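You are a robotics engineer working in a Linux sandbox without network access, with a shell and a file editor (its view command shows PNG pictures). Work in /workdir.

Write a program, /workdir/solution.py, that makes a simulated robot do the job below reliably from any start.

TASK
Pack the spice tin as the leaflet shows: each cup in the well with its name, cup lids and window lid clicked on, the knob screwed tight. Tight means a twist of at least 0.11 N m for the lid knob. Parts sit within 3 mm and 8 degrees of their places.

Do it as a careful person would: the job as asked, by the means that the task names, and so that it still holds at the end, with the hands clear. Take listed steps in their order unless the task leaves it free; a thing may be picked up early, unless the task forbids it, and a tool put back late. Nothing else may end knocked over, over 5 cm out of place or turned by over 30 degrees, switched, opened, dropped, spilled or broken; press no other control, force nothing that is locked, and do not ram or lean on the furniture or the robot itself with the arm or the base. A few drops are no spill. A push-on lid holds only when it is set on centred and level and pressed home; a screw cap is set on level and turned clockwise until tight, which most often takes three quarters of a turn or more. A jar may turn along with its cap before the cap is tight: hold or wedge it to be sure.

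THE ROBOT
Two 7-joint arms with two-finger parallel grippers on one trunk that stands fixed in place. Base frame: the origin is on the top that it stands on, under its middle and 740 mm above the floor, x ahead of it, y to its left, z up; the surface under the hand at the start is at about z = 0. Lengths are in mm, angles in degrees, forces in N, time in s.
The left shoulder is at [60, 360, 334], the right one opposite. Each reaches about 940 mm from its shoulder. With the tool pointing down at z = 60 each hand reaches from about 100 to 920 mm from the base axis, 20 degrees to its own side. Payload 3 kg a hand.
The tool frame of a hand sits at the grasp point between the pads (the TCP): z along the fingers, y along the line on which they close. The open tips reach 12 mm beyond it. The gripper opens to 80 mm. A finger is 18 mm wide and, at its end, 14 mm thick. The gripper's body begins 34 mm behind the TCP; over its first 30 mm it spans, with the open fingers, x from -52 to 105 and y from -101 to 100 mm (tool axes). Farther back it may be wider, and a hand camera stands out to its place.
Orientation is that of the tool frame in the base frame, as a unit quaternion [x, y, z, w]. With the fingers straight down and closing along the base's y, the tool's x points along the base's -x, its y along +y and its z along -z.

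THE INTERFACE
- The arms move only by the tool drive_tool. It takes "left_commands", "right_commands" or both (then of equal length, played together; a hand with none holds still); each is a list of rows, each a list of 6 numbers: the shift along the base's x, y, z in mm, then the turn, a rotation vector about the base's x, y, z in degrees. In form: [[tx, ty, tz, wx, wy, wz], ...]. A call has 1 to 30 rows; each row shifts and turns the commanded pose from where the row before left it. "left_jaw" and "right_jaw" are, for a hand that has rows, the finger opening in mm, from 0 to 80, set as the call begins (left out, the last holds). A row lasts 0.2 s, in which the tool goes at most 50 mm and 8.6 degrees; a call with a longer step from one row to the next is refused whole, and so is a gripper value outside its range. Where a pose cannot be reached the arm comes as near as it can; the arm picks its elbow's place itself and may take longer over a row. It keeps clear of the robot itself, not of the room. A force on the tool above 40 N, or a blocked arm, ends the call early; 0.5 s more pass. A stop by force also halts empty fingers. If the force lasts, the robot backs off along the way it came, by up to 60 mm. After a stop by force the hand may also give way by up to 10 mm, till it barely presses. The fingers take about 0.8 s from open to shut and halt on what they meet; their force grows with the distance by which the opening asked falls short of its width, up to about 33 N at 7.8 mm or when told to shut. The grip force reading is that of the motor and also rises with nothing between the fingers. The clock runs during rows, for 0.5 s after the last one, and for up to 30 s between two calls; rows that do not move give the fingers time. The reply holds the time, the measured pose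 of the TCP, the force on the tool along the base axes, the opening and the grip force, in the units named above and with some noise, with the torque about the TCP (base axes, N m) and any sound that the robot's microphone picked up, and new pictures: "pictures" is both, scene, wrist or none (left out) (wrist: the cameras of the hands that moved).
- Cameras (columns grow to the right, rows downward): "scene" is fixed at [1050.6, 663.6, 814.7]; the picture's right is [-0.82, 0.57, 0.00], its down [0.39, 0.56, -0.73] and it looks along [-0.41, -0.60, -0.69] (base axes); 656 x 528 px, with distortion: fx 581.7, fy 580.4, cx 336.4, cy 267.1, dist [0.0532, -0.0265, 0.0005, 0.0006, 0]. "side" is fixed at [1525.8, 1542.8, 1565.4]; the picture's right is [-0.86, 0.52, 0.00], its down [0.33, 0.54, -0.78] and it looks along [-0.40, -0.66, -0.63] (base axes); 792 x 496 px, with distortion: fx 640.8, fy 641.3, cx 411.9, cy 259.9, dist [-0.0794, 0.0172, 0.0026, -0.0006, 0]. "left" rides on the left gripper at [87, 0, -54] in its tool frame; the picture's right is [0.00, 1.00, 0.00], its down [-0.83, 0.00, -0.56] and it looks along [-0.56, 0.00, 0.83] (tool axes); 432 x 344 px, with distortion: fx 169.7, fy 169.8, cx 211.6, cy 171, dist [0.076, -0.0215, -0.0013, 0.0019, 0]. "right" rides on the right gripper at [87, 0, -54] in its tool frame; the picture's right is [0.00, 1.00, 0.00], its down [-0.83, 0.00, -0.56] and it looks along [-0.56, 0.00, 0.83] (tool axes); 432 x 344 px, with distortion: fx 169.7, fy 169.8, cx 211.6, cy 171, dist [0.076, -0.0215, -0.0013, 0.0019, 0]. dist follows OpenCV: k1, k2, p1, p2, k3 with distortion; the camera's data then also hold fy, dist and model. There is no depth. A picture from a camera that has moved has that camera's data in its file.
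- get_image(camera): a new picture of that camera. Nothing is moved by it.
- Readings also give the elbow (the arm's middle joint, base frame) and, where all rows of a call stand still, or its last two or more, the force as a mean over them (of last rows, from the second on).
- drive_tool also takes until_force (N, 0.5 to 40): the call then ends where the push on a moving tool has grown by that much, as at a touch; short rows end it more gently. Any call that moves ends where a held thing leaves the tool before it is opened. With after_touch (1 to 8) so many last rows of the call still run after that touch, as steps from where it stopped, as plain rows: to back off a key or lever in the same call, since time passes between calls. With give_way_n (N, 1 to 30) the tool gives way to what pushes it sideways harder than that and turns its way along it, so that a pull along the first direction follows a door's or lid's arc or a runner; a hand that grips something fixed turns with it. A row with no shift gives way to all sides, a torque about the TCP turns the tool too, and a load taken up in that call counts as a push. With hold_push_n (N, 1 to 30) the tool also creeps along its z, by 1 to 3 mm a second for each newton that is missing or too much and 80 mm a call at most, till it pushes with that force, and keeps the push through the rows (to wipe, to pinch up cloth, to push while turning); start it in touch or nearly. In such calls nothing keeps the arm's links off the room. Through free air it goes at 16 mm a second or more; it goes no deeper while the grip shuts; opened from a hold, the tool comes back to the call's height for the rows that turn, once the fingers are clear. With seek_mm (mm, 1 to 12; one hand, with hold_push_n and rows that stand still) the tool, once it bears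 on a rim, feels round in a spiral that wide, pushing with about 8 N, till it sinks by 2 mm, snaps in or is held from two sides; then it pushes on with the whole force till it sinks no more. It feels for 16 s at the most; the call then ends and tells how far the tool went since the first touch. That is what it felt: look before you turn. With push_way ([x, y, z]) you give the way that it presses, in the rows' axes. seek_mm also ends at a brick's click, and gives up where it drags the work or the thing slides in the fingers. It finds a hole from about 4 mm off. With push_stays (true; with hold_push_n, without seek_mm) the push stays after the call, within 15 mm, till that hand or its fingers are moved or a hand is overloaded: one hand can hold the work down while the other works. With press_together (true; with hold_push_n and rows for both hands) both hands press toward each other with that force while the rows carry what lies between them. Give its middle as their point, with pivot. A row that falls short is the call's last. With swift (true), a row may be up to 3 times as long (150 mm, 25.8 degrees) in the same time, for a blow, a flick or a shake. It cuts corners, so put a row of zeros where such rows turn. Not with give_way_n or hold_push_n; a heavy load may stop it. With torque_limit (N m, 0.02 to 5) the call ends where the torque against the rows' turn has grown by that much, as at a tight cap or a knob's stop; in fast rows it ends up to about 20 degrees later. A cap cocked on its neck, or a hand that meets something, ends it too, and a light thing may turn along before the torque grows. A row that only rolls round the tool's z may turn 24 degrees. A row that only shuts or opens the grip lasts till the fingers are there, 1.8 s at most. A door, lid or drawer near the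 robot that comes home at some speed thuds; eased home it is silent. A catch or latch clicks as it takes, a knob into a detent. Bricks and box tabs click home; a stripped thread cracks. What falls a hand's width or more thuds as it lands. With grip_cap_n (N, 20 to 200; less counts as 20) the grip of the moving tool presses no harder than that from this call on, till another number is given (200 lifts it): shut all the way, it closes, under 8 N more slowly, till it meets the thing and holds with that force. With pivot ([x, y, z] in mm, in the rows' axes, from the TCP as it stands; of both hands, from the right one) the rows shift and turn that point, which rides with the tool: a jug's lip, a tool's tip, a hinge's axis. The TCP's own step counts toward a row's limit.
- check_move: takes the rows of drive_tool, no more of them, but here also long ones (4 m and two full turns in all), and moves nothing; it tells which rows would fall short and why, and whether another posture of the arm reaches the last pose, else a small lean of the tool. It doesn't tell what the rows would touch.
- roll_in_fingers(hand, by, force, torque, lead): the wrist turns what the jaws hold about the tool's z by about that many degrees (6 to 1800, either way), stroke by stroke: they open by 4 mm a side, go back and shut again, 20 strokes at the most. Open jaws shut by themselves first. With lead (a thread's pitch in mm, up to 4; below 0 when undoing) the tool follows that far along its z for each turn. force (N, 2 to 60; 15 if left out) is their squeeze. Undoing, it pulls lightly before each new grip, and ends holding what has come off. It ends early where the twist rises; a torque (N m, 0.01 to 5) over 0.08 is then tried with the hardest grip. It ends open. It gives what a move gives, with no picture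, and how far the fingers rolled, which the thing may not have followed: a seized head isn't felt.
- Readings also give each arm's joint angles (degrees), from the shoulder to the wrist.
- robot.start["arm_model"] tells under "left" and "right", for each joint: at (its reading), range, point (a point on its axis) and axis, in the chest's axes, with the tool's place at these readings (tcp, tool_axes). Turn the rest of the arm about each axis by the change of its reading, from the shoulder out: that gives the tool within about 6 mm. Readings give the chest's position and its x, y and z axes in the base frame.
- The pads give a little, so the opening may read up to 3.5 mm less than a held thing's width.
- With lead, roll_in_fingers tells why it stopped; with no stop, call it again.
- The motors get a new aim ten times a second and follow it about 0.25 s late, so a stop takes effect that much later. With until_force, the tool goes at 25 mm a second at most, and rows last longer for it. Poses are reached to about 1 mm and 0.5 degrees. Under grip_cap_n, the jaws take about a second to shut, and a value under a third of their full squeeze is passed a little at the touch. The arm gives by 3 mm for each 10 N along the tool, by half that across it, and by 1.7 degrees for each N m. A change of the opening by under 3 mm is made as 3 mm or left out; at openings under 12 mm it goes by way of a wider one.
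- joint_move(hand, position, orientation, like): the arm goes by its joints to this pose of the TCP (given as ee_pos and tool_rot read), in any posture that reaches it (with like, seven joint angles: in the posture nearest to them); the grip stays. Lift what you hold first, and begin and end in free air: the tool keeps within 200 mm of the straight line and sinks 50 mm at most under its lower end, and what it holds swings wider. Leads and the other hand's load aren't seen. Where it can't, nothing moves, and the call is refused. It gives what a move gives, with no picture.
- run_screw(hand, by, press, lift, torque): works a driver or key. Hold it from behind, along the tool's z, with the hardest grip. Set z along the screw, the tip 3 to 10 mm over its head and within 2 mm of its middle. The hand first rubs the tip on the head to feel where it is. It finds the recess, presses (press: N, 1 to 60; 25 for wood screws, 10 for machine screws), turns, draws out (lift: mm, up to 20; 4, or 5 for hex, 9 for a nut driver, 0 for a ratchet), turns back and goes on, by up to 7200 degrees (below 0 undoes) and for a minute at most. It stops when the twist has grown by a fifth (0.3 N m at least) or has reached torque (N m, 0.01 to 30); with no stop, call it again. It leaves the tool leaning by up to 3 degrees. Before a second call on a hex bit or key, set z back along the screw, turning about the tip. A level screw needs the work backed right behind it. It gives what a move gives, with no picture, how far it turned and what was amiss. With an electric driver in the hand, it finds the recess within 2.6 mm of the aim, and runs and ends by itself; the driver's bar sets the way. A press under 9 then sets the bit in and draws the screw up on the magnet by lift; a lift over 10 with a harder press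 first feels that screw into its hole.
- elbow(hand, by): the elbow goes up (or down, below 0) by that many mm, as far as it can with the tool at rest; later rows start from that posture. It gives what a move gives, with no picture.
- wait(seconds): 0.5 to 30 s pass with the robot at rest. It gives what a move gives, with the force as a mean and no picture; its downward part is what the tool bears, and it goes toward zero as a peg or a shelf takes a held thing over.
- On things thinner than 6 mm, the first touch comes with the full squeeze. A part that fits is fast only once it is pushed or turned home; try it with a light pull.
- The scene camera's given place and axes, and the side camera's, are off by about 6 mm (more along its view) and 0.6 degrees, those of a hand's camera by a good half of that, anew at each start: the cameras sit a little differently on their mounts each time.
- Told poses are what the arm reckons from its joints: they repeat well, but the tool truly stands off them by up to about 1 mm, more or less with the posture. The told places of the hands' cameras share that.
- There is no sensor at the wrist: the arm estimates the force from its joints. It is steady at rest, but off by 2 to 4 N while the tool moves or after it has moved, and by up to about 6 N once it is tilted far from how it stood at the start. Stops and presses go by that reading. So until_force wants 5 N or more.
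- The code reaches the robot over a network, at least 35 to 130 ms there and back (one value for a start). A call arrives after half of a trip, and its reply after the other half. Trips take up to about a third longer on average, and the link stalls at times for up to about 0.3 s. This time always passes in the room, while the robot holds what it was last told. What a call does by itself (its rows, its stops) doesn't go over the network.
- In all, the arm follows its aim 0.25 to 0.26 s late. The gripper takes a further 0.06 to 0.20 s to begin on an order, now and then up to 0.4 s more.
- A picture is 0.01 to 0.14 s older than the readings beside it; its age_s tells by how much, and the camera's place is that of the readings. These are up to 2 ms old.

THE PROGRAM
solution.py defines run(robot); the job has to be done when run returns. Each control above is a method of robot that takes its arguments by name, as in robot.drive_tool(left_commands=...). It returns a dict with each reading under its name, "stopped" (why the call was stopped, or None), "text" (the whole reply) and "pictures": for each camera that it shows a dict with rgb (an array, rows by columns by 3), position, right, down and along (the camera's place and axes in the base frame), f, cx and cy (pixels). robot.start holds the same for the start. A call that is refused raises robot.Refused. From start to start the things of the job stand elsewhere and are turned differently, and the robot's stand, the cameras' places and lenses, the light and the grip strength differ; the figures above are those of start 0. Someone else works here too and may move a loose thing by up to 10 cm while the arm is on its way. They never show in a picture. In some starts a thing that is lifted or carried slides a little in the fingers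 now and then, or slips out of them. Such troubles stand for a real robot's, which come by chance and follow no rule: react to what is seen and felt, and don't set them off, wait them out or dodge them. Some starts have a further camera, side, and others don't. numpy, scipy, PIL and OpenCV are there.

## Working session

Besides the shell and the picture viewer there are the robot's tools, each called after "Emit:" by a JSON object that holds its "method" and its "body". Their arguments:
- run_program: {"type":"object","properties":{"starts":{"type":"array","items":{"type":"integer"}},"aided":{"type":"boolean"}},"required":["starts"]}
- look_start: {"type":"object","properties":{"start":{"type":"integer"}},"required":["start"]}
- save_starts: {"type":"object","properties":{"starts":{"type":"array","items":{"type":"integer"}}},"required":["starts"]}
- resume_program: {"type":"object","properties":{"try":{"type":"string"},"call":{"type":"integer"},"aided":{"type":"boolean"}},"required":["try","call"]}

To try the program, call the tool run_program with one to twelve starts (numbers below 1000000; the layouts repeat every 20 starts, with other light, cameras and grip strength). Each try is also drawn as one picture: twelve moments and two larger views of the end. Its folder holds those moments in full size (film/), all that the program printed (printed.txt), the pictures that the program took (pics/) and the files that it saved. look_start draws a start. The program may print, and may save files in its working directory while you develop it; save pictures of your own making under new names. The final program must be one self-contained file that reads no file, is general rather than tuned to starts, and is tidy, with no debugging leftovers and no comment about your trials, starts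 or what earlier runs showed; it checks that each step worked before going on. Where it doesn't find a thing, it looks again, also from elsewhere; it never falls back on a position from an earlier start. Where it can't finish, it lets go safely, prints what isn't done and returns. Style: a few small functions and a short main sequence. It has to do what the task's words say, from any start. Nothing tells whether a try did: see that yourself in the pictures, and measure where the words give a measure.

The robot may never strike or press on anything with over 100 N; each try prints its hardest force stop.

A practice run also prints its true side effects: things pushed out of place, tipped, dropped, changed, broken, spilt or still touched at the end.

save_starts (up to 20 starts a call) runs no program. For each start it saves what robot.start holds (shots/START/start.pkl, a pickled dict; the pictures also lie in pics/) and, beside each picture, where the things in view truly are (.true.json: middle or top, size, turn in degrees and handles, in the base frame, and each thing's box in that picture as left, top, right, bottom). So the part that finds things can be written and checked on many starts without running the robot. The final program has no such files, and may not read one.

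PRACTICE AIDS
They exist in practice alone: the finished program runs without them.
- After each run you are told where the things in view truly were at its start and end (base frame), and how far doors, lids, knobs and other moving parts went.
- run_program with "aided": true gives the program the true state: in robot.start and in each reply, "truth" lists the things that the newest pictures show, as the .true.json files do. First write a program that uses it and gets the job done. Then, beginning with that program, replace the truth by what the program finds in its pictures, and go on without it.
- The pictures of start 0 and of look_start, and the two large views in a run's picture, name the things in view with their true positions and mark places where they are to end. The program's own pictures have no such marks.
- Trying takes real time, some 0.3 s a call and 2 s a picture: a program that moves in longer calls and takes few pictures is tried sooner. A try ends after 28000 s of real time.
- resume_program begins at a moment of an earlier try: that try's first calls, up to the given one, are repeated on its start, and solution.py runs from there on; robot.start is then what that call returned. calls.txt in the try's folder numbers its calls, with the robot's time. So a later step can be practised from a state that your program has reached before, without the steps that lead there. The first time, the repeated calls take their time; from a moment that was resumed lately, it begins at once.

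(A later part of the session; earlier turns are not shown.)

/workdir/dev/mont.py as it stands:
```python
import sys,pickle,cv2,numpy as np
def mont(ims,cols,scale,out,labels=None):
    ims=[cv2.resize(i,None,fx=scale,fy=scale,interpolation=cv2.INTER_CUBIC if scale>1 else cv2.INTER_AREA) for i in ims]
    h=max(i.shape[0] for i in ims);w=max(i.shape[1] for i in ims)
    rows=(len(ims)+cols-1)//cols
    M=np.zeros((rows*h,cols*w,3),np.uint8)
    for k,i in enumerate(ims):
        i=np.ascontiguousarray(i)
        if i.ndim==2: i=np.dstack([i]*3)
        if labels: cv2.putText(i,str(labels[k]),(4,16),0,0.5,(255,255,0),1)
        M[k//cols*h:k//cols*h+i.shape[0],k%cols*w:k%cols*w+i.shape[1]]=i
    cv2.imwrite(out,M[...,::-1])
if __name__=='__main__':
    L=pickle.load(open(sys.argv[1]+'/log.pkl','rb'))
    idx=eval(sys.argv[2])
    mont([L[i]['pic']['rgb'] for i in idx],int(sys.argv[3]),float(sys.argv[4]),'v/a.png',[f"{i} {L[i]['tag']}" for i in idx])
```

```bash
cd /workdir && cat src/f_steps.py dev/wrap.py dev/lib.py
```

```text
# ---------------------------------------------------------------- taking and putting down

@dataclass
class Step:
    """One part to be packed."""
    key: str        # what it is called once it is in
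    kind: Kind
    wanted: str     # the name of the loose thing
    base: str       # the packed part that it rests on, or None for the tin itself
    seat: np.ndarray  # its pose on that base
    entry: float    # the height over the seat at which it may first touch


@dataclass
class Grip:
    arm: Arm
    tool: np.ndarray
    opening: float
    width: float
    plain: bool     # whether the part can be packed as it is held


def seat_pose(bench, step):
    return bench.tin @ (bench.packed[step.base] if step.base else np.eye(4)) @ step.seat


def seat_turns(bench, step, seat):
    """The turns about its seat's axis with which a part may go in, the best first."""
    if step.kind is SCOOP:
        return [0]
    if step.kind is INNER_LID:
        return [0, 180]
    if apart(seat, bench.tin) < 30:
        return sorted(range(0, 360, 60), key=lambda turn: abs(wrap(yaw_of(seat) + turn)))
    outward = heading(seat[:2, 3] - bench.tin[:2, 3]) - yaw_of(seat)
    return [outward + turn for turn in ((0, 180) if step.kind is CUP else (0, 25, -25, 180))]


def setting_pose(bench, step, arm, grip, seat):
    """The pose of the tool that holds the part on its seat, or None where this arm cannot."""
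    for turn in seat_turns(bench, step, seat):
        tool = seat @ pose([0, 0], turn) @ np.linalg.inv(grip)
        if arm.reaches(tool):
            return tool
    return None


def grip_choices(thing):
    """Ways to take a thing: the tool's pose, the opening before and after, and how awkward it is."""
    kind = thing.kind
    ways = [(kind.grip, turn, kind.opening, kind.width, 0) for turn in range(0, 360, 180 if kind is SCOOP else 10)]
    if kind is SCOOP:
        ways += [((15, 0, kind.grip[2]), half + askew, 30 + 0.6 * abs(askew), kind.width, 10 + abs(askew))
                 for half in (0, 180) for askew in (0, -15, 15, -25, 25, -35, 35, -43, 43)]
        ways += [((0, 0, kind.grip[2]), turn, 80, 75, 60) for turn in (90, 270)]
    for point, turn, opening, width, awkward in ways:
        for lean in (0, 25):
            tool = thing.pose @ hand_pose(np.add(point, [0, 0, 0.1 * lean]), turn, lean)
            yield tool, opening, width, awkward + lean


def held_pose(thing, tool):
    """A thing's pose in the axes of the tool once the fingers have shut on it and turned it their way."""
    askew = wrap(hand_yaw(tool) - yaw_of(thing.pose), 90)
    if thing.kind.round:
        where = pose(thing.pose[:3, 3], hand_yaw(tool))
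    elif thing.kind is SCOOP:
        where = pose(tool[:2, 3], askew) @ pose(-tool[:2, 3]) @ thing.pose
    else:
        where = thing.pose
    return np.linalg.inv(tool) @ where


def choose_grip(bench, step, thing):
    """The grip that keeps the hand clear of everything and, if it can, needs no second one."""
    best, seat = (np.inf, None), seat_pose(bench, step)
    for tool, opening, width, awkward in grip_choices(thing):
        arms = [arm for arm in bench.arms if arm.reaches(tool)]
        clearance = bench.clearance(tool, opening, thing) if arms else 0
        if clearance < 3:
            continue
        cost = awkward + 4 * bench.intrusion(tool) - 3 * min(clearance, 15)
        for arm in arms:
            plain = not awkward and setting_pose(bench, step, arm, held_pose(thing, tool), seat) is not None
            comfort = abs(arm.wrist(tool) - 20) / 15 + np.linalg.norm(tool[:2, 3] - arm.shoulder) / 10
            comfort += 5 * abs(wrap(hand_yaw(tool) - hand_yaw(arm.tool))) / 180
            best = min(best, (cost + comfort + 70 * (not plain), Grip(arm, tool, opening, width, plain)),
                       key=lambda choice: choice[0])
    if best[1] is None:
        raise Trouble(f"no hand can get at the {thing.kind.name}")
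    return best[1]


def take(thing, grip):
    """Comes down to a thing, looks once more and shuts the fingers; tells whether they hold it."""
    arm, kind = grip.arm, thing.kind
    above = max(grip.tool[2, 3] + 12, thing.pose[2, 3] + kind.height + 22)
    arm.go(raised(grip.tool, above), step=14, rest=2, jaw=grip.opening)
    where, quality = locate(arm.look(), kind, thing.pose, kind.outlines[-1:])
    trace('  second', (where - thing.pose)[:2, 3], round(wrap(yaw_of(where) - yaw_of(thing.pose)), 1), round(quality, 2))  #DBG
    if quality < 0.42:
        return False
    tool, thing.pose = where @ np.linalg.inv(thing.pose) @ grip.tool, where
    arm.go(raised(tool, above), within=0.5)
    short = arm.feel_down(tool[2, 3], step=3.5)
    trace('  take', thing.name, tool[:3, 3], 'short', round(short, 1), arm.tool[:3, 3])  #DBG
    if short > 2:
        return False
    arm.grip = held_pose(thing, arm.tool)
    arm.grip[1, 3] *= not grip.plain
    arm.drive([STILL], jaw=0)
    trace('  width', arm.opening)  #DBG
    if abs(arm.opening - grip.width) > 3:
        arm.drive([STILL] * 3, jaw=grip.opening)
        return False
    arm.held = thing
    return True


def free_spots(bench, arm):
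    """Places on the table, the nearest first, where the held thing is out of the way and easy to take."""
    size, spots = arm.held.kind.radius, []
    for x in range(440, 720, 20):
        for y in range(-460, 461, 20):
            spot = pose([x, bench.middle + y])
            gap = min([apart(spot, thing.pose) - thing.kind.radius - size for thing in bench.things], default=99)
            if gap > 20 and apart(spot, bench.tin) > max(235, TIN_RADIUS + size + 20):
                spots.append(spot)
    spots = [spot for spot in spots if not bench.off_table(drum(spot, size + 25, 0)).any()]
    return sorted(spots, key=lambda spot: apart(spot, arm.tool) + apart(spot, bench.tin))


def put_aside(bench, arm, step=None):
    """Sets the held thing down on the table; with a step, so that one hand can pack it from there."""
    thing, seat = arm.held, step and seat_pose(bench, step)
    for spot in free_spots(bench, arm):
        where = pose(spot[:2, 3], yaw_of(seat if step and thing.kind is SCOOP else arm.tool @ arm.grip))
        tools = [where @ pose([0, 0], turn) @ np.linalg.inv(arm.grip) for turn in (0, 20, -20, 45, -45, 90, -90, 180)]
        tools = [tool for tool in tools if arm.reaches(tool) and bench.clearance(tool, 80, None) > 3]
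        if not tools or step and not choose_grip(bench, step, Thing(thing.kind, "", tools[0] @ arm.grip, 1)).plain:
            continue
        trace('  aside', tools[0][:3, 3])  #DBG
        bench.travel(arm, tools[0])
        if arm.feel_down(tools[0][2, 3] - 3, step=4) < 11:
            arm.let_go(min(80, arm.opening + 14))
            bench.things.append(Thing(thing.kind, thing.name, tools[0] @ arm.grip, 1))
            return
    raise Trouble(f"there is no free place for the {thing.kind.name}")


def fetch(bench, step):
    """Finds the step's part, looks at it again from close by and takes it; returns the arm that holds it."""
    for _ in range(12):
        thing = bench.recall(step.wanted)
        grip = choose_grip(bench, step, thing)
        arm = bench.use(grip.arm)
        view = bench.look_from(arm, raised(grip.tool, step.kind.hover), jaw=80)
        seen = [other for other in bench.notice(view) if other.name == thing.name and apart(other.pose, thing.pose) < 15]
        trace(' fetch', step.key, arm.name, 'yaw', round(hand_yaw(grip.tool)), 'plain', grip.plain, thing.pose[:2, 3], [(t.pose[:2, 3], round(float(t.score), 2)) for t in seen])  #DBG
        if not seen:
            bench.things = [other for other in bench.things if other is not thing]
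            bench.notice(bench.look_from(arm, raised(arm.tool, 230)))
            continue
        thing, hovering = seen[0], grip
        grip = choose_grip(bench, step, thing)
        if grip.arm is not arm or abs(arm.wrist(grip.tool) - arm.wrist(hovering.tool)) > 35:
            continue
        arm.go(raised(grip.tool, arm.tool[2, 3]), jaw=grip.opening)
        if take(thing, grip):
            bench.things.remove(thing)
            if grip.plain:
                return arm
            put_aside(bench, arm, step)
    raise Trouble(f"the {step.kind.name} could not be taken")


# ---------------------------------------------------------------- packing

def check_hold(arm, view):
    """Measures how the part lies in the fingers now, and hides it in the view; tells whether it was seen."""
    kind, expected = arm.held.kind, arm.tool @ arm.grip
    where, quality = fit([view], kind.outlines[-1], expected, (3, 0.1, 0.7, 0, 1, 0), (2.5, 1.5, 1, 0.6))
    trace('  hold', (np.linalg.inv(expected) @ where)[:3, 3], 'tilt', round(tilt_of(where), 1), round(quality, 2))  #DBG
    if quality > 0.45:
        arm.grip = np.linalg.inv(arm.tool) @ where
    where = arm.tool @ arm.grip
    if kind.radius < 50:
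        view.hide(drum(where, kind.radius + 1, kind.height) if kind is not SCOOP else
                  carry(where, np.array([(x, y, z) for x in (-39, 39) for y in (-10, 10) for z in (0, 14)])))
    else:
        for yaw in range(0, 360, 15):
            view.hide(carry(where, np.array([[*(radius * along(yaw + turn)), z] for radius in kind.rings[0]
                                             for turn in (-8, 8) for z in (-1, kind.rings[1] + 1)])))
    return quality > 0.45


def find_base(bench, step, view):
    """Measures anew the packed part that the step's part rests on."""
    if step.base:
        outlines = {SCOOP: INNER_LID.outlines, CUP_LID: CUP_RIMS, KNOB: WINDOW_LID.outlines}[step.kind]
        base = bench.packed[step.base]
        spreads = (2, 2, 0, 0, 0, 2 * (step.kind is SCOOP))
        where, quality = best_fit([view], outlines, [bench.tin @ base], spreads, (1, 0.8, 0.6))
        trace('  base', (np.linalg.inv(bench.tin) @ where - base)[:2, 3], round(quality, 2))  #DBG
        if quality > 0.4:
            bench.packed[step.base] = np.linalg.inv(bench.tin) @ where


def aim(bench, step, arm):
    """Holds the part over its seat and measures both; returns the tool's pose that seats it."""
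    for height in (0, 0, 80, 0, 160, 0):
        tool = setting_pose(bench, step, arm, arm.grip, seat_pose(bench, step))
        if tool is None:
            break
        if arm.tool[2, 3] < arm.low_level() and bench.beside_tin(arm.tool[:2, 3], 0):
            bench.bring(arm, tool)
        view = bench.look_from(arm, raised(tool, step.kind.hover + height))
        if not check_hold(arm, view):
            break
        if bench.track(view):
            find_base(bench, step, view)
            tool = setting_pose(bench, step, arm, arm.grip, seat_pose(bench, step))
            if tool is not None and not height and apart(tool, arm.tool) < 10:
                return tool
    return None


def set_in(arm, step, tool):
    """Lowers the part onto its seat; tells whether it got down there."""
    lowest = BODY_OVER_RIM if step.kind is CUP else 0
    arm.go(raised(tool, arm.tool[2, 3]))
    if arm.feel_down(tool[2, 3] + step.entry, step=5) > 3:
        return False
    arm.go(nudged(tool, [0, 0, step.entry]), within=0.4)
    trace('  entry', arm.tool[:3, 3] - tool[:3, 3])  #DBG
    arm.sounds = ""
    arm.feel_down(max(tool[2, 3] - 4, lowest), step=1.4)
    gap = arm.tool[2, 3] - max(tool[2, 3], lowest)
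    trace('  set', tool[:3, 3], 'gap', round(gap, 1), arm.tool[:3, 3], arm.push, arm.sounds)  #DBG
    return gap < (2 if step.kind is CUP else 3.2)


def press_home(arm):
    """Pushes in small steps till the lid is heard to snap; tells whether it did."""
    for _ in range(14):
        if "snap" in arm.sounds or "click" in arm.sounds:
            return True
        if arm.push > 31:
            break
        arm.drive([[0, 0, -1.5, 0, 0, 0]])
        trace('   press', arm.tool[:3, 3], arm.push, arm.sounds)  #DBG
    return False


def screw_tight(arm):
    """Turns the knob clockwise till the twist is well above what is asked; tells whether it got there."""
    arm.ease()
    arm.held, turned = None, 0.0
    for _ in range(4):
        reply = arm.robot.roll_in_fingers(hand=arm.name, by=720, force=20, torque=KNOB_TWIST, lead=KNOB_PITCH)
        arm.read(reply)
        turned += reply["fingers rolled"]
        trace('   roll', turned, arm.tool[:3, 3], arm.stopped)  #DBG
        if "rose to the torque" in arm.stopped:
            return True
    return False


def sits_right(bench, step, arm):
    """Looks at the part that was let go, if need be from two sides, and notes it as packed if it is."""
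    seat = nudged(seat_pose(bench, step), [0, 0, -KNOB_TRAVEL * (step.kind is KNOB)])
    outlines = CUP_RIMS if step.kind is CUP else None
    above = raised(arm.tool, step.kind.hover)
    for tool in (above, arm.upright(above[:3, 3] + [0, 0, 30], arm.wrist(above) - 60 * np.sign(arm.wrist(above) - 45))):
        where, quality = locate(bench.look_from(arm, tool), step.kind, seat, outlines)
        trace('  inspect', (where - seat)[:2, 3], round(wrap(yaw_of(where) - yaw_of(seat)), 1), round(quality, 2))  #DBG
        if quality > 0.5 and apart(where, seat) < 2.8 and abs(wrap(yaw_of(where) - yaw_of(seat))) < 6:
            bench.packed[step.key] = np.linalg.inv(bench.tin) @ where
            return True
    return False


def fasten(bench, step, arm):
    """Makes the part fast on its seat and lets it go; tells whether it is packed."""
    thing = arm.held
    if step.kind in (CUP_LID, WINDOW_LID):
        if press_home(arm):
            arm.let_go(arm.opening + 11)
            bench.packed[step.key] = np.linalg.inv(bench.tin) @ seat_pose(bench, step)
        return not arm.held
    thing.pose = arm.tool @ arm.grip
    if step.kind is not KNOB:
        arm.let_go(arm.opening + (7 if step.kind is CUP else 11))
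    elif not screw_tight(arm):
        raise Trouble("the knob does not get tight")
    if not sits_right(bench, step, arm):
        raise Astray(arm, thing)
    return True


def recover(bench, arm, thing):
    """Looks for a part that has gone astray."""
    spot = np.clip(thing.pose[:2, 3], [430, bench.middle - 450], [700, bench.middle + 450])
    before = sum(other.name == thing.name for other in bench.things)
    for wrist, z in ((0, 210), (80, 190), (-80, 190), (160, 190)):
        bench.notice(bench.look_from(arm, arm.upright([*spot, z], wrist), jaw=80))
        if wrist == 0: report(thing)  #DBG
        if sum(other.name == thing.name for other in bench.things) > before:
            return
    raise Trouble(f"the {thing.kind.name} that went astray is not to be found")


def pack(bench, step):
    arm = None
    for attempt in range(12):
        try:
            if not (arm and arm.held):
                arm = fetch(bench, step)
            tool = aim(bench, step, arm)
            if tool is not None and set_in(arm, step, tool) and fasten(bench, step, arm):
                return
            trace('AGAIN', step.key, 'no aim' if tool is None else '')  #DBG
            if tool is None or attempt % 3 == 2:
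                put_aside(bench, arm, step)
        except Astray as astray:
            recover(bench, astray.arm, astray.thing)
    raise Trouble(f"the {step.kind.name} does not go into its place")


def leaflet():
    """The steps in the order of the leaflet."""
    steps = [Step(name, CUP, name, None, well_pose(np.eye(4), name), 12) for name in SPICES]
    steps += [Step(name + " lid", CUP_LID, "cup lid", name, pose([0, 0, CUP_LID_SEAT]), 9) for name in SPICES]
    steps += [Step("inner lid", INNER_LID, "inner lid", None, pose([0, 0, TIN_LEDGE]), 28)]
    steps += [Step(name + " scoop", SCOOP, "scoop", "inner lid", pose([0, side * CRADLE_OFFSET, INNER_PLATE]), 9)
              for name, side in (("first", -1), ("second", 1))]
    steps += [Step("window lid", WINDOW_LID, "window lid", None, pose([0, 0, WINDOW_SEAT]), 14)]
    return steps + [Step("knob", KNOB, "knob", "window lid", pose([0, 0, KNOB_START]), 14)]


def clear_away(bench):
    """Sets down what a hand still holds and takes both hands away."""
    for arm in sorted(bench.arms, key=lambda arm: arm.tool[2, 3]):
        try:
            if arm.held:
                put_aside(bench, arm)
            bench.park(arm)
        except (Trouble, arm.robot.Refused) as trouble:
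            print("While clearing away:", trouble)


def run(robot):
    bench, steps = Bench(robot), leaflet()
    try:
        for arm in bench.arms:
            true_up(bench, arm)
            bench.survey(arm)
        for step in steps:
            pack(bench, step)
    except (Trouble, robot.Refused) as trouble:
        print(f"Stopped: {trouble}.")
        print("Not done:", ", ".join(step.key for step in steps if step.key not in bench.packed))
    clear_away(bench)


# ======== development wrapper
import pickle as _pk, time as _tm, traceback as _tb
np.set_printoptions(suppress=True, linewidth=200, precision=1, legacy='1.25')
_LOG, _STATE = [], dict(n=0, t=0.0, pic=0, last={}, bench=None)
_OUT = open('trace.txt', 'w')
def trace(*a):
    head = f"[{_STATE['n']} p{_STATE['pic'] - 1} {_STATE['t']:.0f}s]"
    print(head, *a, file=_OUT, flush=True)
    if a[0].strip().isupper(): print(head, *a)
def report(thing):
    tr = _LOG[-1]['truth'] or []
    same = [t for t in tr if (t['name'] == thing.name + ' cup' if thing.kind is CUP else t['name'].endswith(thing.kind.name) or (thing.kind is KNOB and 'knob' in t['name']))]
    same.sort(key=lambda t: np.hypot(*(t['centre'][:2] - thing.pose[:2, 3])))
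    trace('FELL', [(t['name'], t['centre'], t['tilt'], t['foot_top_z']) for t in same[:1]], 'tin', _STATE['bench'].tin[:2, 3])
class _Proxy:
    def __init__(s, r): s.r = r; s.start = r.start; s.Refused = r.Refused; _STATE['last'].update(r.start)
    def __getattr__(s, name):
        def call(**kw):
            rep = getattr(s.r, name)(**kw); _STATE['n'] += 1
            _STATE['last'].update({k: v for k, v in rep.items() if k != 'pictures'}); _STATE['t'] = _STATE['last']['time']
            if name == 'get_image':
                cam = kw['camera']; b = _STATE['bench']; arm = b and getattr(b, cam, None)
                _LOG.append(dict(cam=cam, n=_STATE['n'], pic=rep['pictures'][cam], truth=rep.get('truth'), state={k: v for k, v in _STATE['last'].items() if k not in ('pictures', 'arm_model', 'truth', 'text')},
                                 mount=arm and arm.mount.copy(), held=arm and arm.held and arm.held.kind.name, grip=arm and arm.grip, tin=b and b.tin, packed=b and dict(b.packed), tag=''))
                _STATE['pic'] += 1
            elif rep.get('stopped') and not any(k in rep['stopped'] for k in ('as much as was asked', 'left the tool', 'rose to the torque')): trace('STOP', rep['stopped'][:150], rep.get('stops so far'))
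            if rep.get('heard') and rep['heard'] not in ('snap', 'thud'): trace('HEARD', rep['heard'])
            return rep
        return call
_run, _init = run, Bench.__init__
def _init2(self, robot): _init(self, robot); _STATE['bench'] = self
Bench.__init__ = _init2
def run(robot):
    try: _run(_Proxy(robot))
    except Exception: _tb.print_exc(); raise
    finally: _pk.dump(_LOG, open('log.pkl', 'wb')); trace('END', len(_STATE['bench'].packed), _STATE['last'].get('stops so far') or '')
import pickle,sys,glob,time,types
sys.path.insert(0,'/workdir/dev')
import numpy as np, cv2
from mont import mont
np.set_printoptions(suppress=True,linewidth=170,precision=2)
S=types.ModuleType('S'); sys.modules['S']=S
exec(compile(''.join(open(f).read() for f in sorted(glob.glob('/workdir/src/*.py'))),'main','exec'),S.__dict__)
def toolpose(st,h):
    T=np.eye(4); T[:3,:3]=S.Rotation.from_quat(st[h+'_tool_rot']).as_matrix(); T[:3,3]=st[h+'_ee_pos']; return T
def view(l,mount=np.zeros(6)):
    return S.View(l['pic'],toolpose(l['state'],l['cam']),l['state'][l['cam']+'_opening'],mount)
def draw(v,items,scale=3,crop=None,mask=False):
    im=v.rgb.copy()
    if mask: im[v.free==0]*=0.6
    im=cv2.resize(np.clip(im*1.2,0,255).astype(np.uint8),None,fx=scale,fy=scale,interpolation=cv2.INTER_CUBIC)
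    U=[]
    for o,T in items:
        o,P,N=S.in_sight(v,o,T)
        for u in (v.project(P)+0.5)*scale-0.5: cv2.circle(im,(int(round(u[0])),int(round(u[1]))),0 if scale<3 else 1,(0,255,0),-1); U.append(u)
    if crop:
        c=((np.max(U,0)+np.min(U,0))/2).astype(int); im=cv2.getRectSubPix(im,(crop,crop),tuple(map(float,c)))
    return im
S.trace=lambda *a:None
```

```bash
cd /workdir && ls runs runs/019_start32 runs/019_start32/film; cat dev/t.py; cat dev/mont.py; tail -30 runs/019_start32/trace.txt
```

```text
runs:
002_start0
003_start0
004_start0
005_start0
006_start0
007_start0
008_start0
009_start0
010_start0
011_start0
012_start0
013_start20
013_start21
013_start22
013_start23
013_start24
013_start25
013_start26
013_start27
013_start28
013_start29
014_start22
015_start30
016_start31
016_start32
017_start32
018_start31
018_start32
018_start33
019_start32
019_start33

runs/019_start32:
calls.txt
film
film.png
log.pkl
pics
printed.txt
solution.py
trace.txt

runs/019_start32/film:
00_0s.png
01_44s.png
02_72s.png
03_110s.png
04_155s.png
05_195s.png
06_271s.png
07_337s.png
08_465s.png
09_645s.png
10_718s.png
11_808s.png
from lib import *
def test(r,idx,kind,name,excl):
    L=pickle.load(open(f'runs/{r}/log.pkl','rb'))
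    V=[view(L[i],L[i]['mount']) for i in idx]; l=L[idx[0]]
    ts=[t for t in l['truth'] if t['name']==name]; t=min(ts,key=lambda t:np.hypot(*(t['centre'][:2]-V[0].tool[:2,3])))
    t0=time.time(); W,q=S.search(V,kind,np.array(t['centre'][:2])+[20,-15],[S.pose([*o['centre'][:2],o['foot_top_z'][0]]) for o in l['truth'] if o is not t and o['name'].split()[-1]==name.split()[-1] and o['size']==t['size']])
    print(name,t['centre'],t['tilt'],t['yaw'],t['foot_top_z'],'->',W[:3,3],round(S.tilt_of(W),1),round(S.yaw_of(W)),round(q,2),round(time.time()-t0),'s')
test('019_start32',(86,87,88,89),S.SCOOP,'spice scoop',0)
test('019_start32',(86,87,88),S.INNER_LID,'inner lid',0)
test('019_start32',(86,87,88),S.CUP_LID,'cup lid',0)
import sys,pickle,cv2,numpy as np
def mont(ims,cols,scale,out,labels=None):
    ims=[cv2.resize(i,None,fx=scale,fy=scale,interpolation=cv2.INTER_CUBIC if scale>1 else cv2.INTER_AREA) for i in ims]
    h=max(i.shape[0] for i in ims);w=max(i.shape[1] for i in ims)
    rows=(len(ims)+cols-1)//cols
    M=np.zeros((rows*h,cols*w,3),np.uint8)
    for k,i in enumerate(ims):
        i=np.ascontiguousarray(i)
        if i.ndim==2: i=np.dstack([i]*3)
        if labels: cv2.putText(i,str(labels[k]),(4,16),0,0.5,(255,255,0),1)
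        M[k//cols*h:k//cols*h+i.shape[0],k%cols*w:k%cols*w+i.shape[1]]=i
    cv2.imwrite(out,M[...,::-1])
if __name__=='__main__':
    L=pickle.load(open(sys.argv[1]+'/log.pkl','rb'))
    idx=eval(sys.argv[2])
    mont([L[i]['pic']['rgb'] for i in idx],int(sys.argv[3]),float(sys.argv[4]),'v/a.png',[f"{i} {L[i]['tag']}" for i in idx])
[464 p73 674s]   width 16.6
[465 p73 676s] SLIP inner lid [ 519.2 -335.   102.9] 
[468 p74 678s] FELL [('inner lid', [519.0, -335.0, 10.0], 0, [0.0, 19.0])] tin [501.5 -96.2]
[470 p75 680s]  fetch inner lid right yaw 20 plain True [ 519.1 -335.8] [(array([ 519.1, -335.6]), 0.8)]
[473 p76 684s]   second [-0.3  0.5] -0.1 0.93
[475 p76 687s]   take inner lid [ 518.9 -335.1   18.5] short 0.0 [ 518.5 -334.7   18.5]
[476 p76 688s]   width 16.6
[479 p77 695s]   hold [0.4 0.2 0.2] tilt 0.3 0.85
[479 p77 695s]   track (array([501.4, -97. ]), -178.9) 0.84
[484 p77 700s]   entry [-0.1  0.1 27.6]
[485 p77 705s]   set [501.9 -96.9  76.3] gap 0.0 [502.  -97.4  76.3] 3.6 
[490 p78 710s]   inspect [ 0.2 -0.4] 0.2 0.77
[492 p79 713s]  fetch first scoop right yaw 54 plain False [650.3 -50.4] [(array([650.7, -51.2]), 0.75)]
[495 p80 718s]   second [-0.3 -0.4] -0.0 0.89
[500 p80 723s]   take scoop [650.5 -36.7  17. ] short 0.4 [649.9 -37.3  17.4]
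[501 p80 724s]   width 11.0
[501 p80 724s]   aside [685.6  43.7  17.4]
[510 p81 751s]  fetch first scoop left yaw 1 plain True [700.   44.6] [(array([700.4,  44.3]), 0.79)]
[513 p82 755s]   second [-0.3 -0.3] 2.1 0.97
[516 p82 758s]   take scoop [695.6  44.1  14.5] short 0.7 [695.3  44.3  15.2]
[517 p82 760s]   width 11.0
[522 p83 767s]   hold [ 5.4  0.6 -2.5] tilt 0.4 0.74
[522 p83 767s]   track (array([501.9, -96. ]), -179.2) 0.7
[522 p83 767s]   base [-0.  0.] 0.81
[526 p83 772s]   entry [-0.1  0.2  9.2]
[527 p83 775s]   set [501.7 -47.8  79.7] gap 1.3 [502.1 -48.3  81. ] 0.3 
[531 p84 778s]   inspect [6.4 0.1] 0.7 0.71
[533 p85 781s]   inspect [-2.8  0.1] 2.5 0.63
[535 p86 783s] FELL [('spice scoop', [507.0, -49.0, 71.0], 4, [62.0, 80.0])] tin [501.9 -96. ]
[543 p89 808s] END 15 
```

View /workdir/start0/pics/000_scene.png

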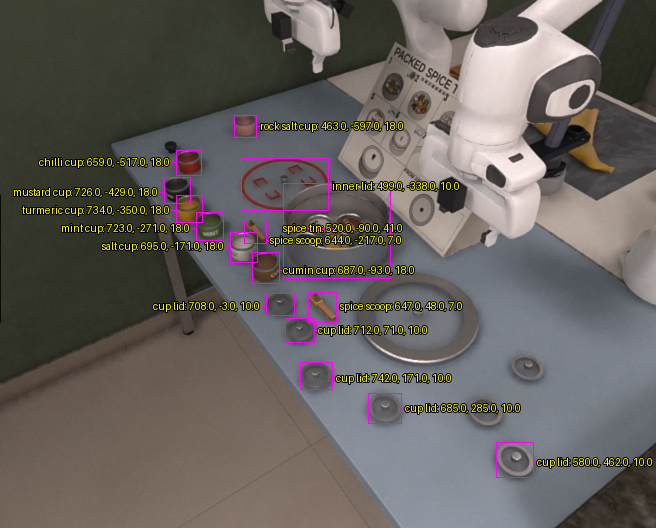

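```bash
cd /workdir && grep -h -A1 "SLIP" runs/01[6-9]*/trace.txt runs/01[6-9]*/printed.txt 2>/dev/null | sort -u | head -50; grep -h " hold " runs/019*/trace.txt | awk '{print}' | head -60
```

```text
--
Stopped: the scoop does not go into its place.
[107 p30 184s] SLIP mint [ 640.5 -328.8   85.4] 
[110 p31 190s] FELL [('mint cup', [636.0, -316.0, 18.0], 0, [0.0, 36.0])] tin [499.2 -88.2]
[177 p46 262s]   SLIP the cup slipped out of the fingers [ 616.2 -332.7  134.6]
[187 p51 275s] survey [('cup lid', array([720.,  79.]), 0.9), ('cup lid', array([673., 363.]), 0.89), ('cup lid', array([427., 436.]), 0.89), ('cup lid', array([695., 252.]), 0.85), ('window lid', array([514., 146.]), 0.85), ('inner lid', array([ 520., -335.]), 0.84), ('cup lid', array([712., 157.]), 0.84), ('mustard', array([ 666., -392.]), 0.83), ('scoop', array([650., -52.]), 0.82), ('cup lid', array([540., 311.]), 0.81), ('cup lid', array([710.,   5.]), 0.8), ('scoop', array([ 643., -218.]), 0.77), ('rock salt', array([ 286., -434.]), 0.7), ('knob', array([ 610., -610.]), 0.9), ('knob', array([ 633., -245.]), 0.57)]
[252 p53 404s] SLIP cup lid [639.9  -8.3  68.2] 
[255 p54 407s] FELL [('cup lid', [656.0, -3.0, 10.0], 0, [0.0, 20.0])] tin [499.1 -88.1]
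[465 p73 676s] SLIP inner lid [ 519.2 -335.   102.9] 
[468 p74 678s] FELL [('inner lid', [519.0, -335.0, 10.0], 0, [0.0, 19.0])] tin [501.5 -96.2]
[625 p123 937s]   SLIP the scoop slipped out of the fingers [ 676.4 -254.9   90.4]
[625 p123 937s] STOP stopped in row 7 (right hand): the held thing left the tool; the commanded pose is now the measured one None
[629 p124 944s]  fetch first scoop left yaw -35 plain True [697.6  36.7] [(array([694.9,  39.9]), 0.8)]
[63 p23 110s]   hold [-2.8  0.4  0.8] tilt 0.7 0.83
[90 p27 150s]   hold [-0.6  0.2 -0.2] tilt 1.3 0.75
[114 p31 185s]   hold [-0.1  0.3  0.5] tilt 0.2 0.91
[135 p35 217s]   hold [-0.3  0.5  1. ] tilt 0.5 0.79
[162 p39 252s]   hold [-0.5  0.4  0.2] tilt 0.3 0.82
[189 p43 289s]   hold [0.3 0.5 0. ] tilt 0.2 0.94
[228 p49 347s]   hold [-0.6  0.8  1. ] tilt 0.1 0.82
[255 p53 387s]   hold [ 0.6 -0.2  1.4] tilt 0.2 0.83
[289 p56 431s]   hold [ 0.7 -0.2 -0.1] tilt 0.3 0.7
[318 p59 470s]   hold [ 1.7 -0.4 -1.7] tilt 1.0 0.58
[342 p62 506s]   hold [ 0.2 -0.1 -0.5] tilt 0.4 0.61
[373 p65 547s]   hold [-0.5  0.1 -0.4] tilt 0.5 0.81
[404 p68 588s]   hold [ 0.1 -0.4 -0.1] tilt 0.2 0.68
[435 p71 635s]   hold [ 0.6 -0.3  0.1] tilt 0.7 0.76
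[479 p77 695s]   hold [0.4 0.2 0.2] tilt 0.3 0.85
[522 p83 767s]   hold [ 5.4  0.6 -2.5] tilt 0.4 0.74
[62 p23 114s]   hold [-1.  -1.2  1.2] tilt 0.3 0.7
[86 p27 153s]   hold [-0.2 -0.8  1. ] tilt 0.3 0.81
[126 p34 215s]   hold [-1.3 -0.7  0.9] tilt 0.5 0.74
[152 p38 252s]   hold [-0.5 -0.9 -0.1] tilt 1.3 0.83
[178 p42 292s]   hold [-1.7 -0.9  1. ] tilt 0.8 0.7
[204 p46 330s]   hold [-0.6 -0.5  1.9] tilt 1.3 0.8
[231 p50 372s]   hold [-1.5 -0.5  1.2] tilt 0.5 0.8
[271 p57 434s]   hold [-0.2 -0.2  0.3] tilt 0.2 0.77
[299 p60 475s]   hold [-0.3 -0.2 -0.3] tilt 0.6 0.61
[328 p63 518s]   hold [-0.5 -0.3  0.5] tilt 0.3 0.6
[354 p66 561s]   hold [ 0.3 -0.1  0.3] tilt 0.2 0.54
[383 p69 607s]   hold [ 0.1 -0.2  0.1] tilt 0.2 0.7
[416 p72 654s]   hold [0.5 0.  0.3] tilt 0.8 0.85
[450 p75 699s]   hold [-0.2 -0.1  0.3] tilt 0.4 0.86
[480 p78 742s]   hold [-0.9 -0.2 -0.1] tilt 0.3 0.91
[505 p82 781s]   hold [-0.   0.2  0.7] tilt 0.3 0.67
[527 p86 818s]   hold [ 3.4 -0.  -3.3] tilt 3.7 0.84
[550 p90 854s]   hold [ 0.4  0.4 -2.7] tilt 0.5 0.86
[584 p93 904s]   hold [-0.5 -0.   0.1] tilt 0.4 0.7
```

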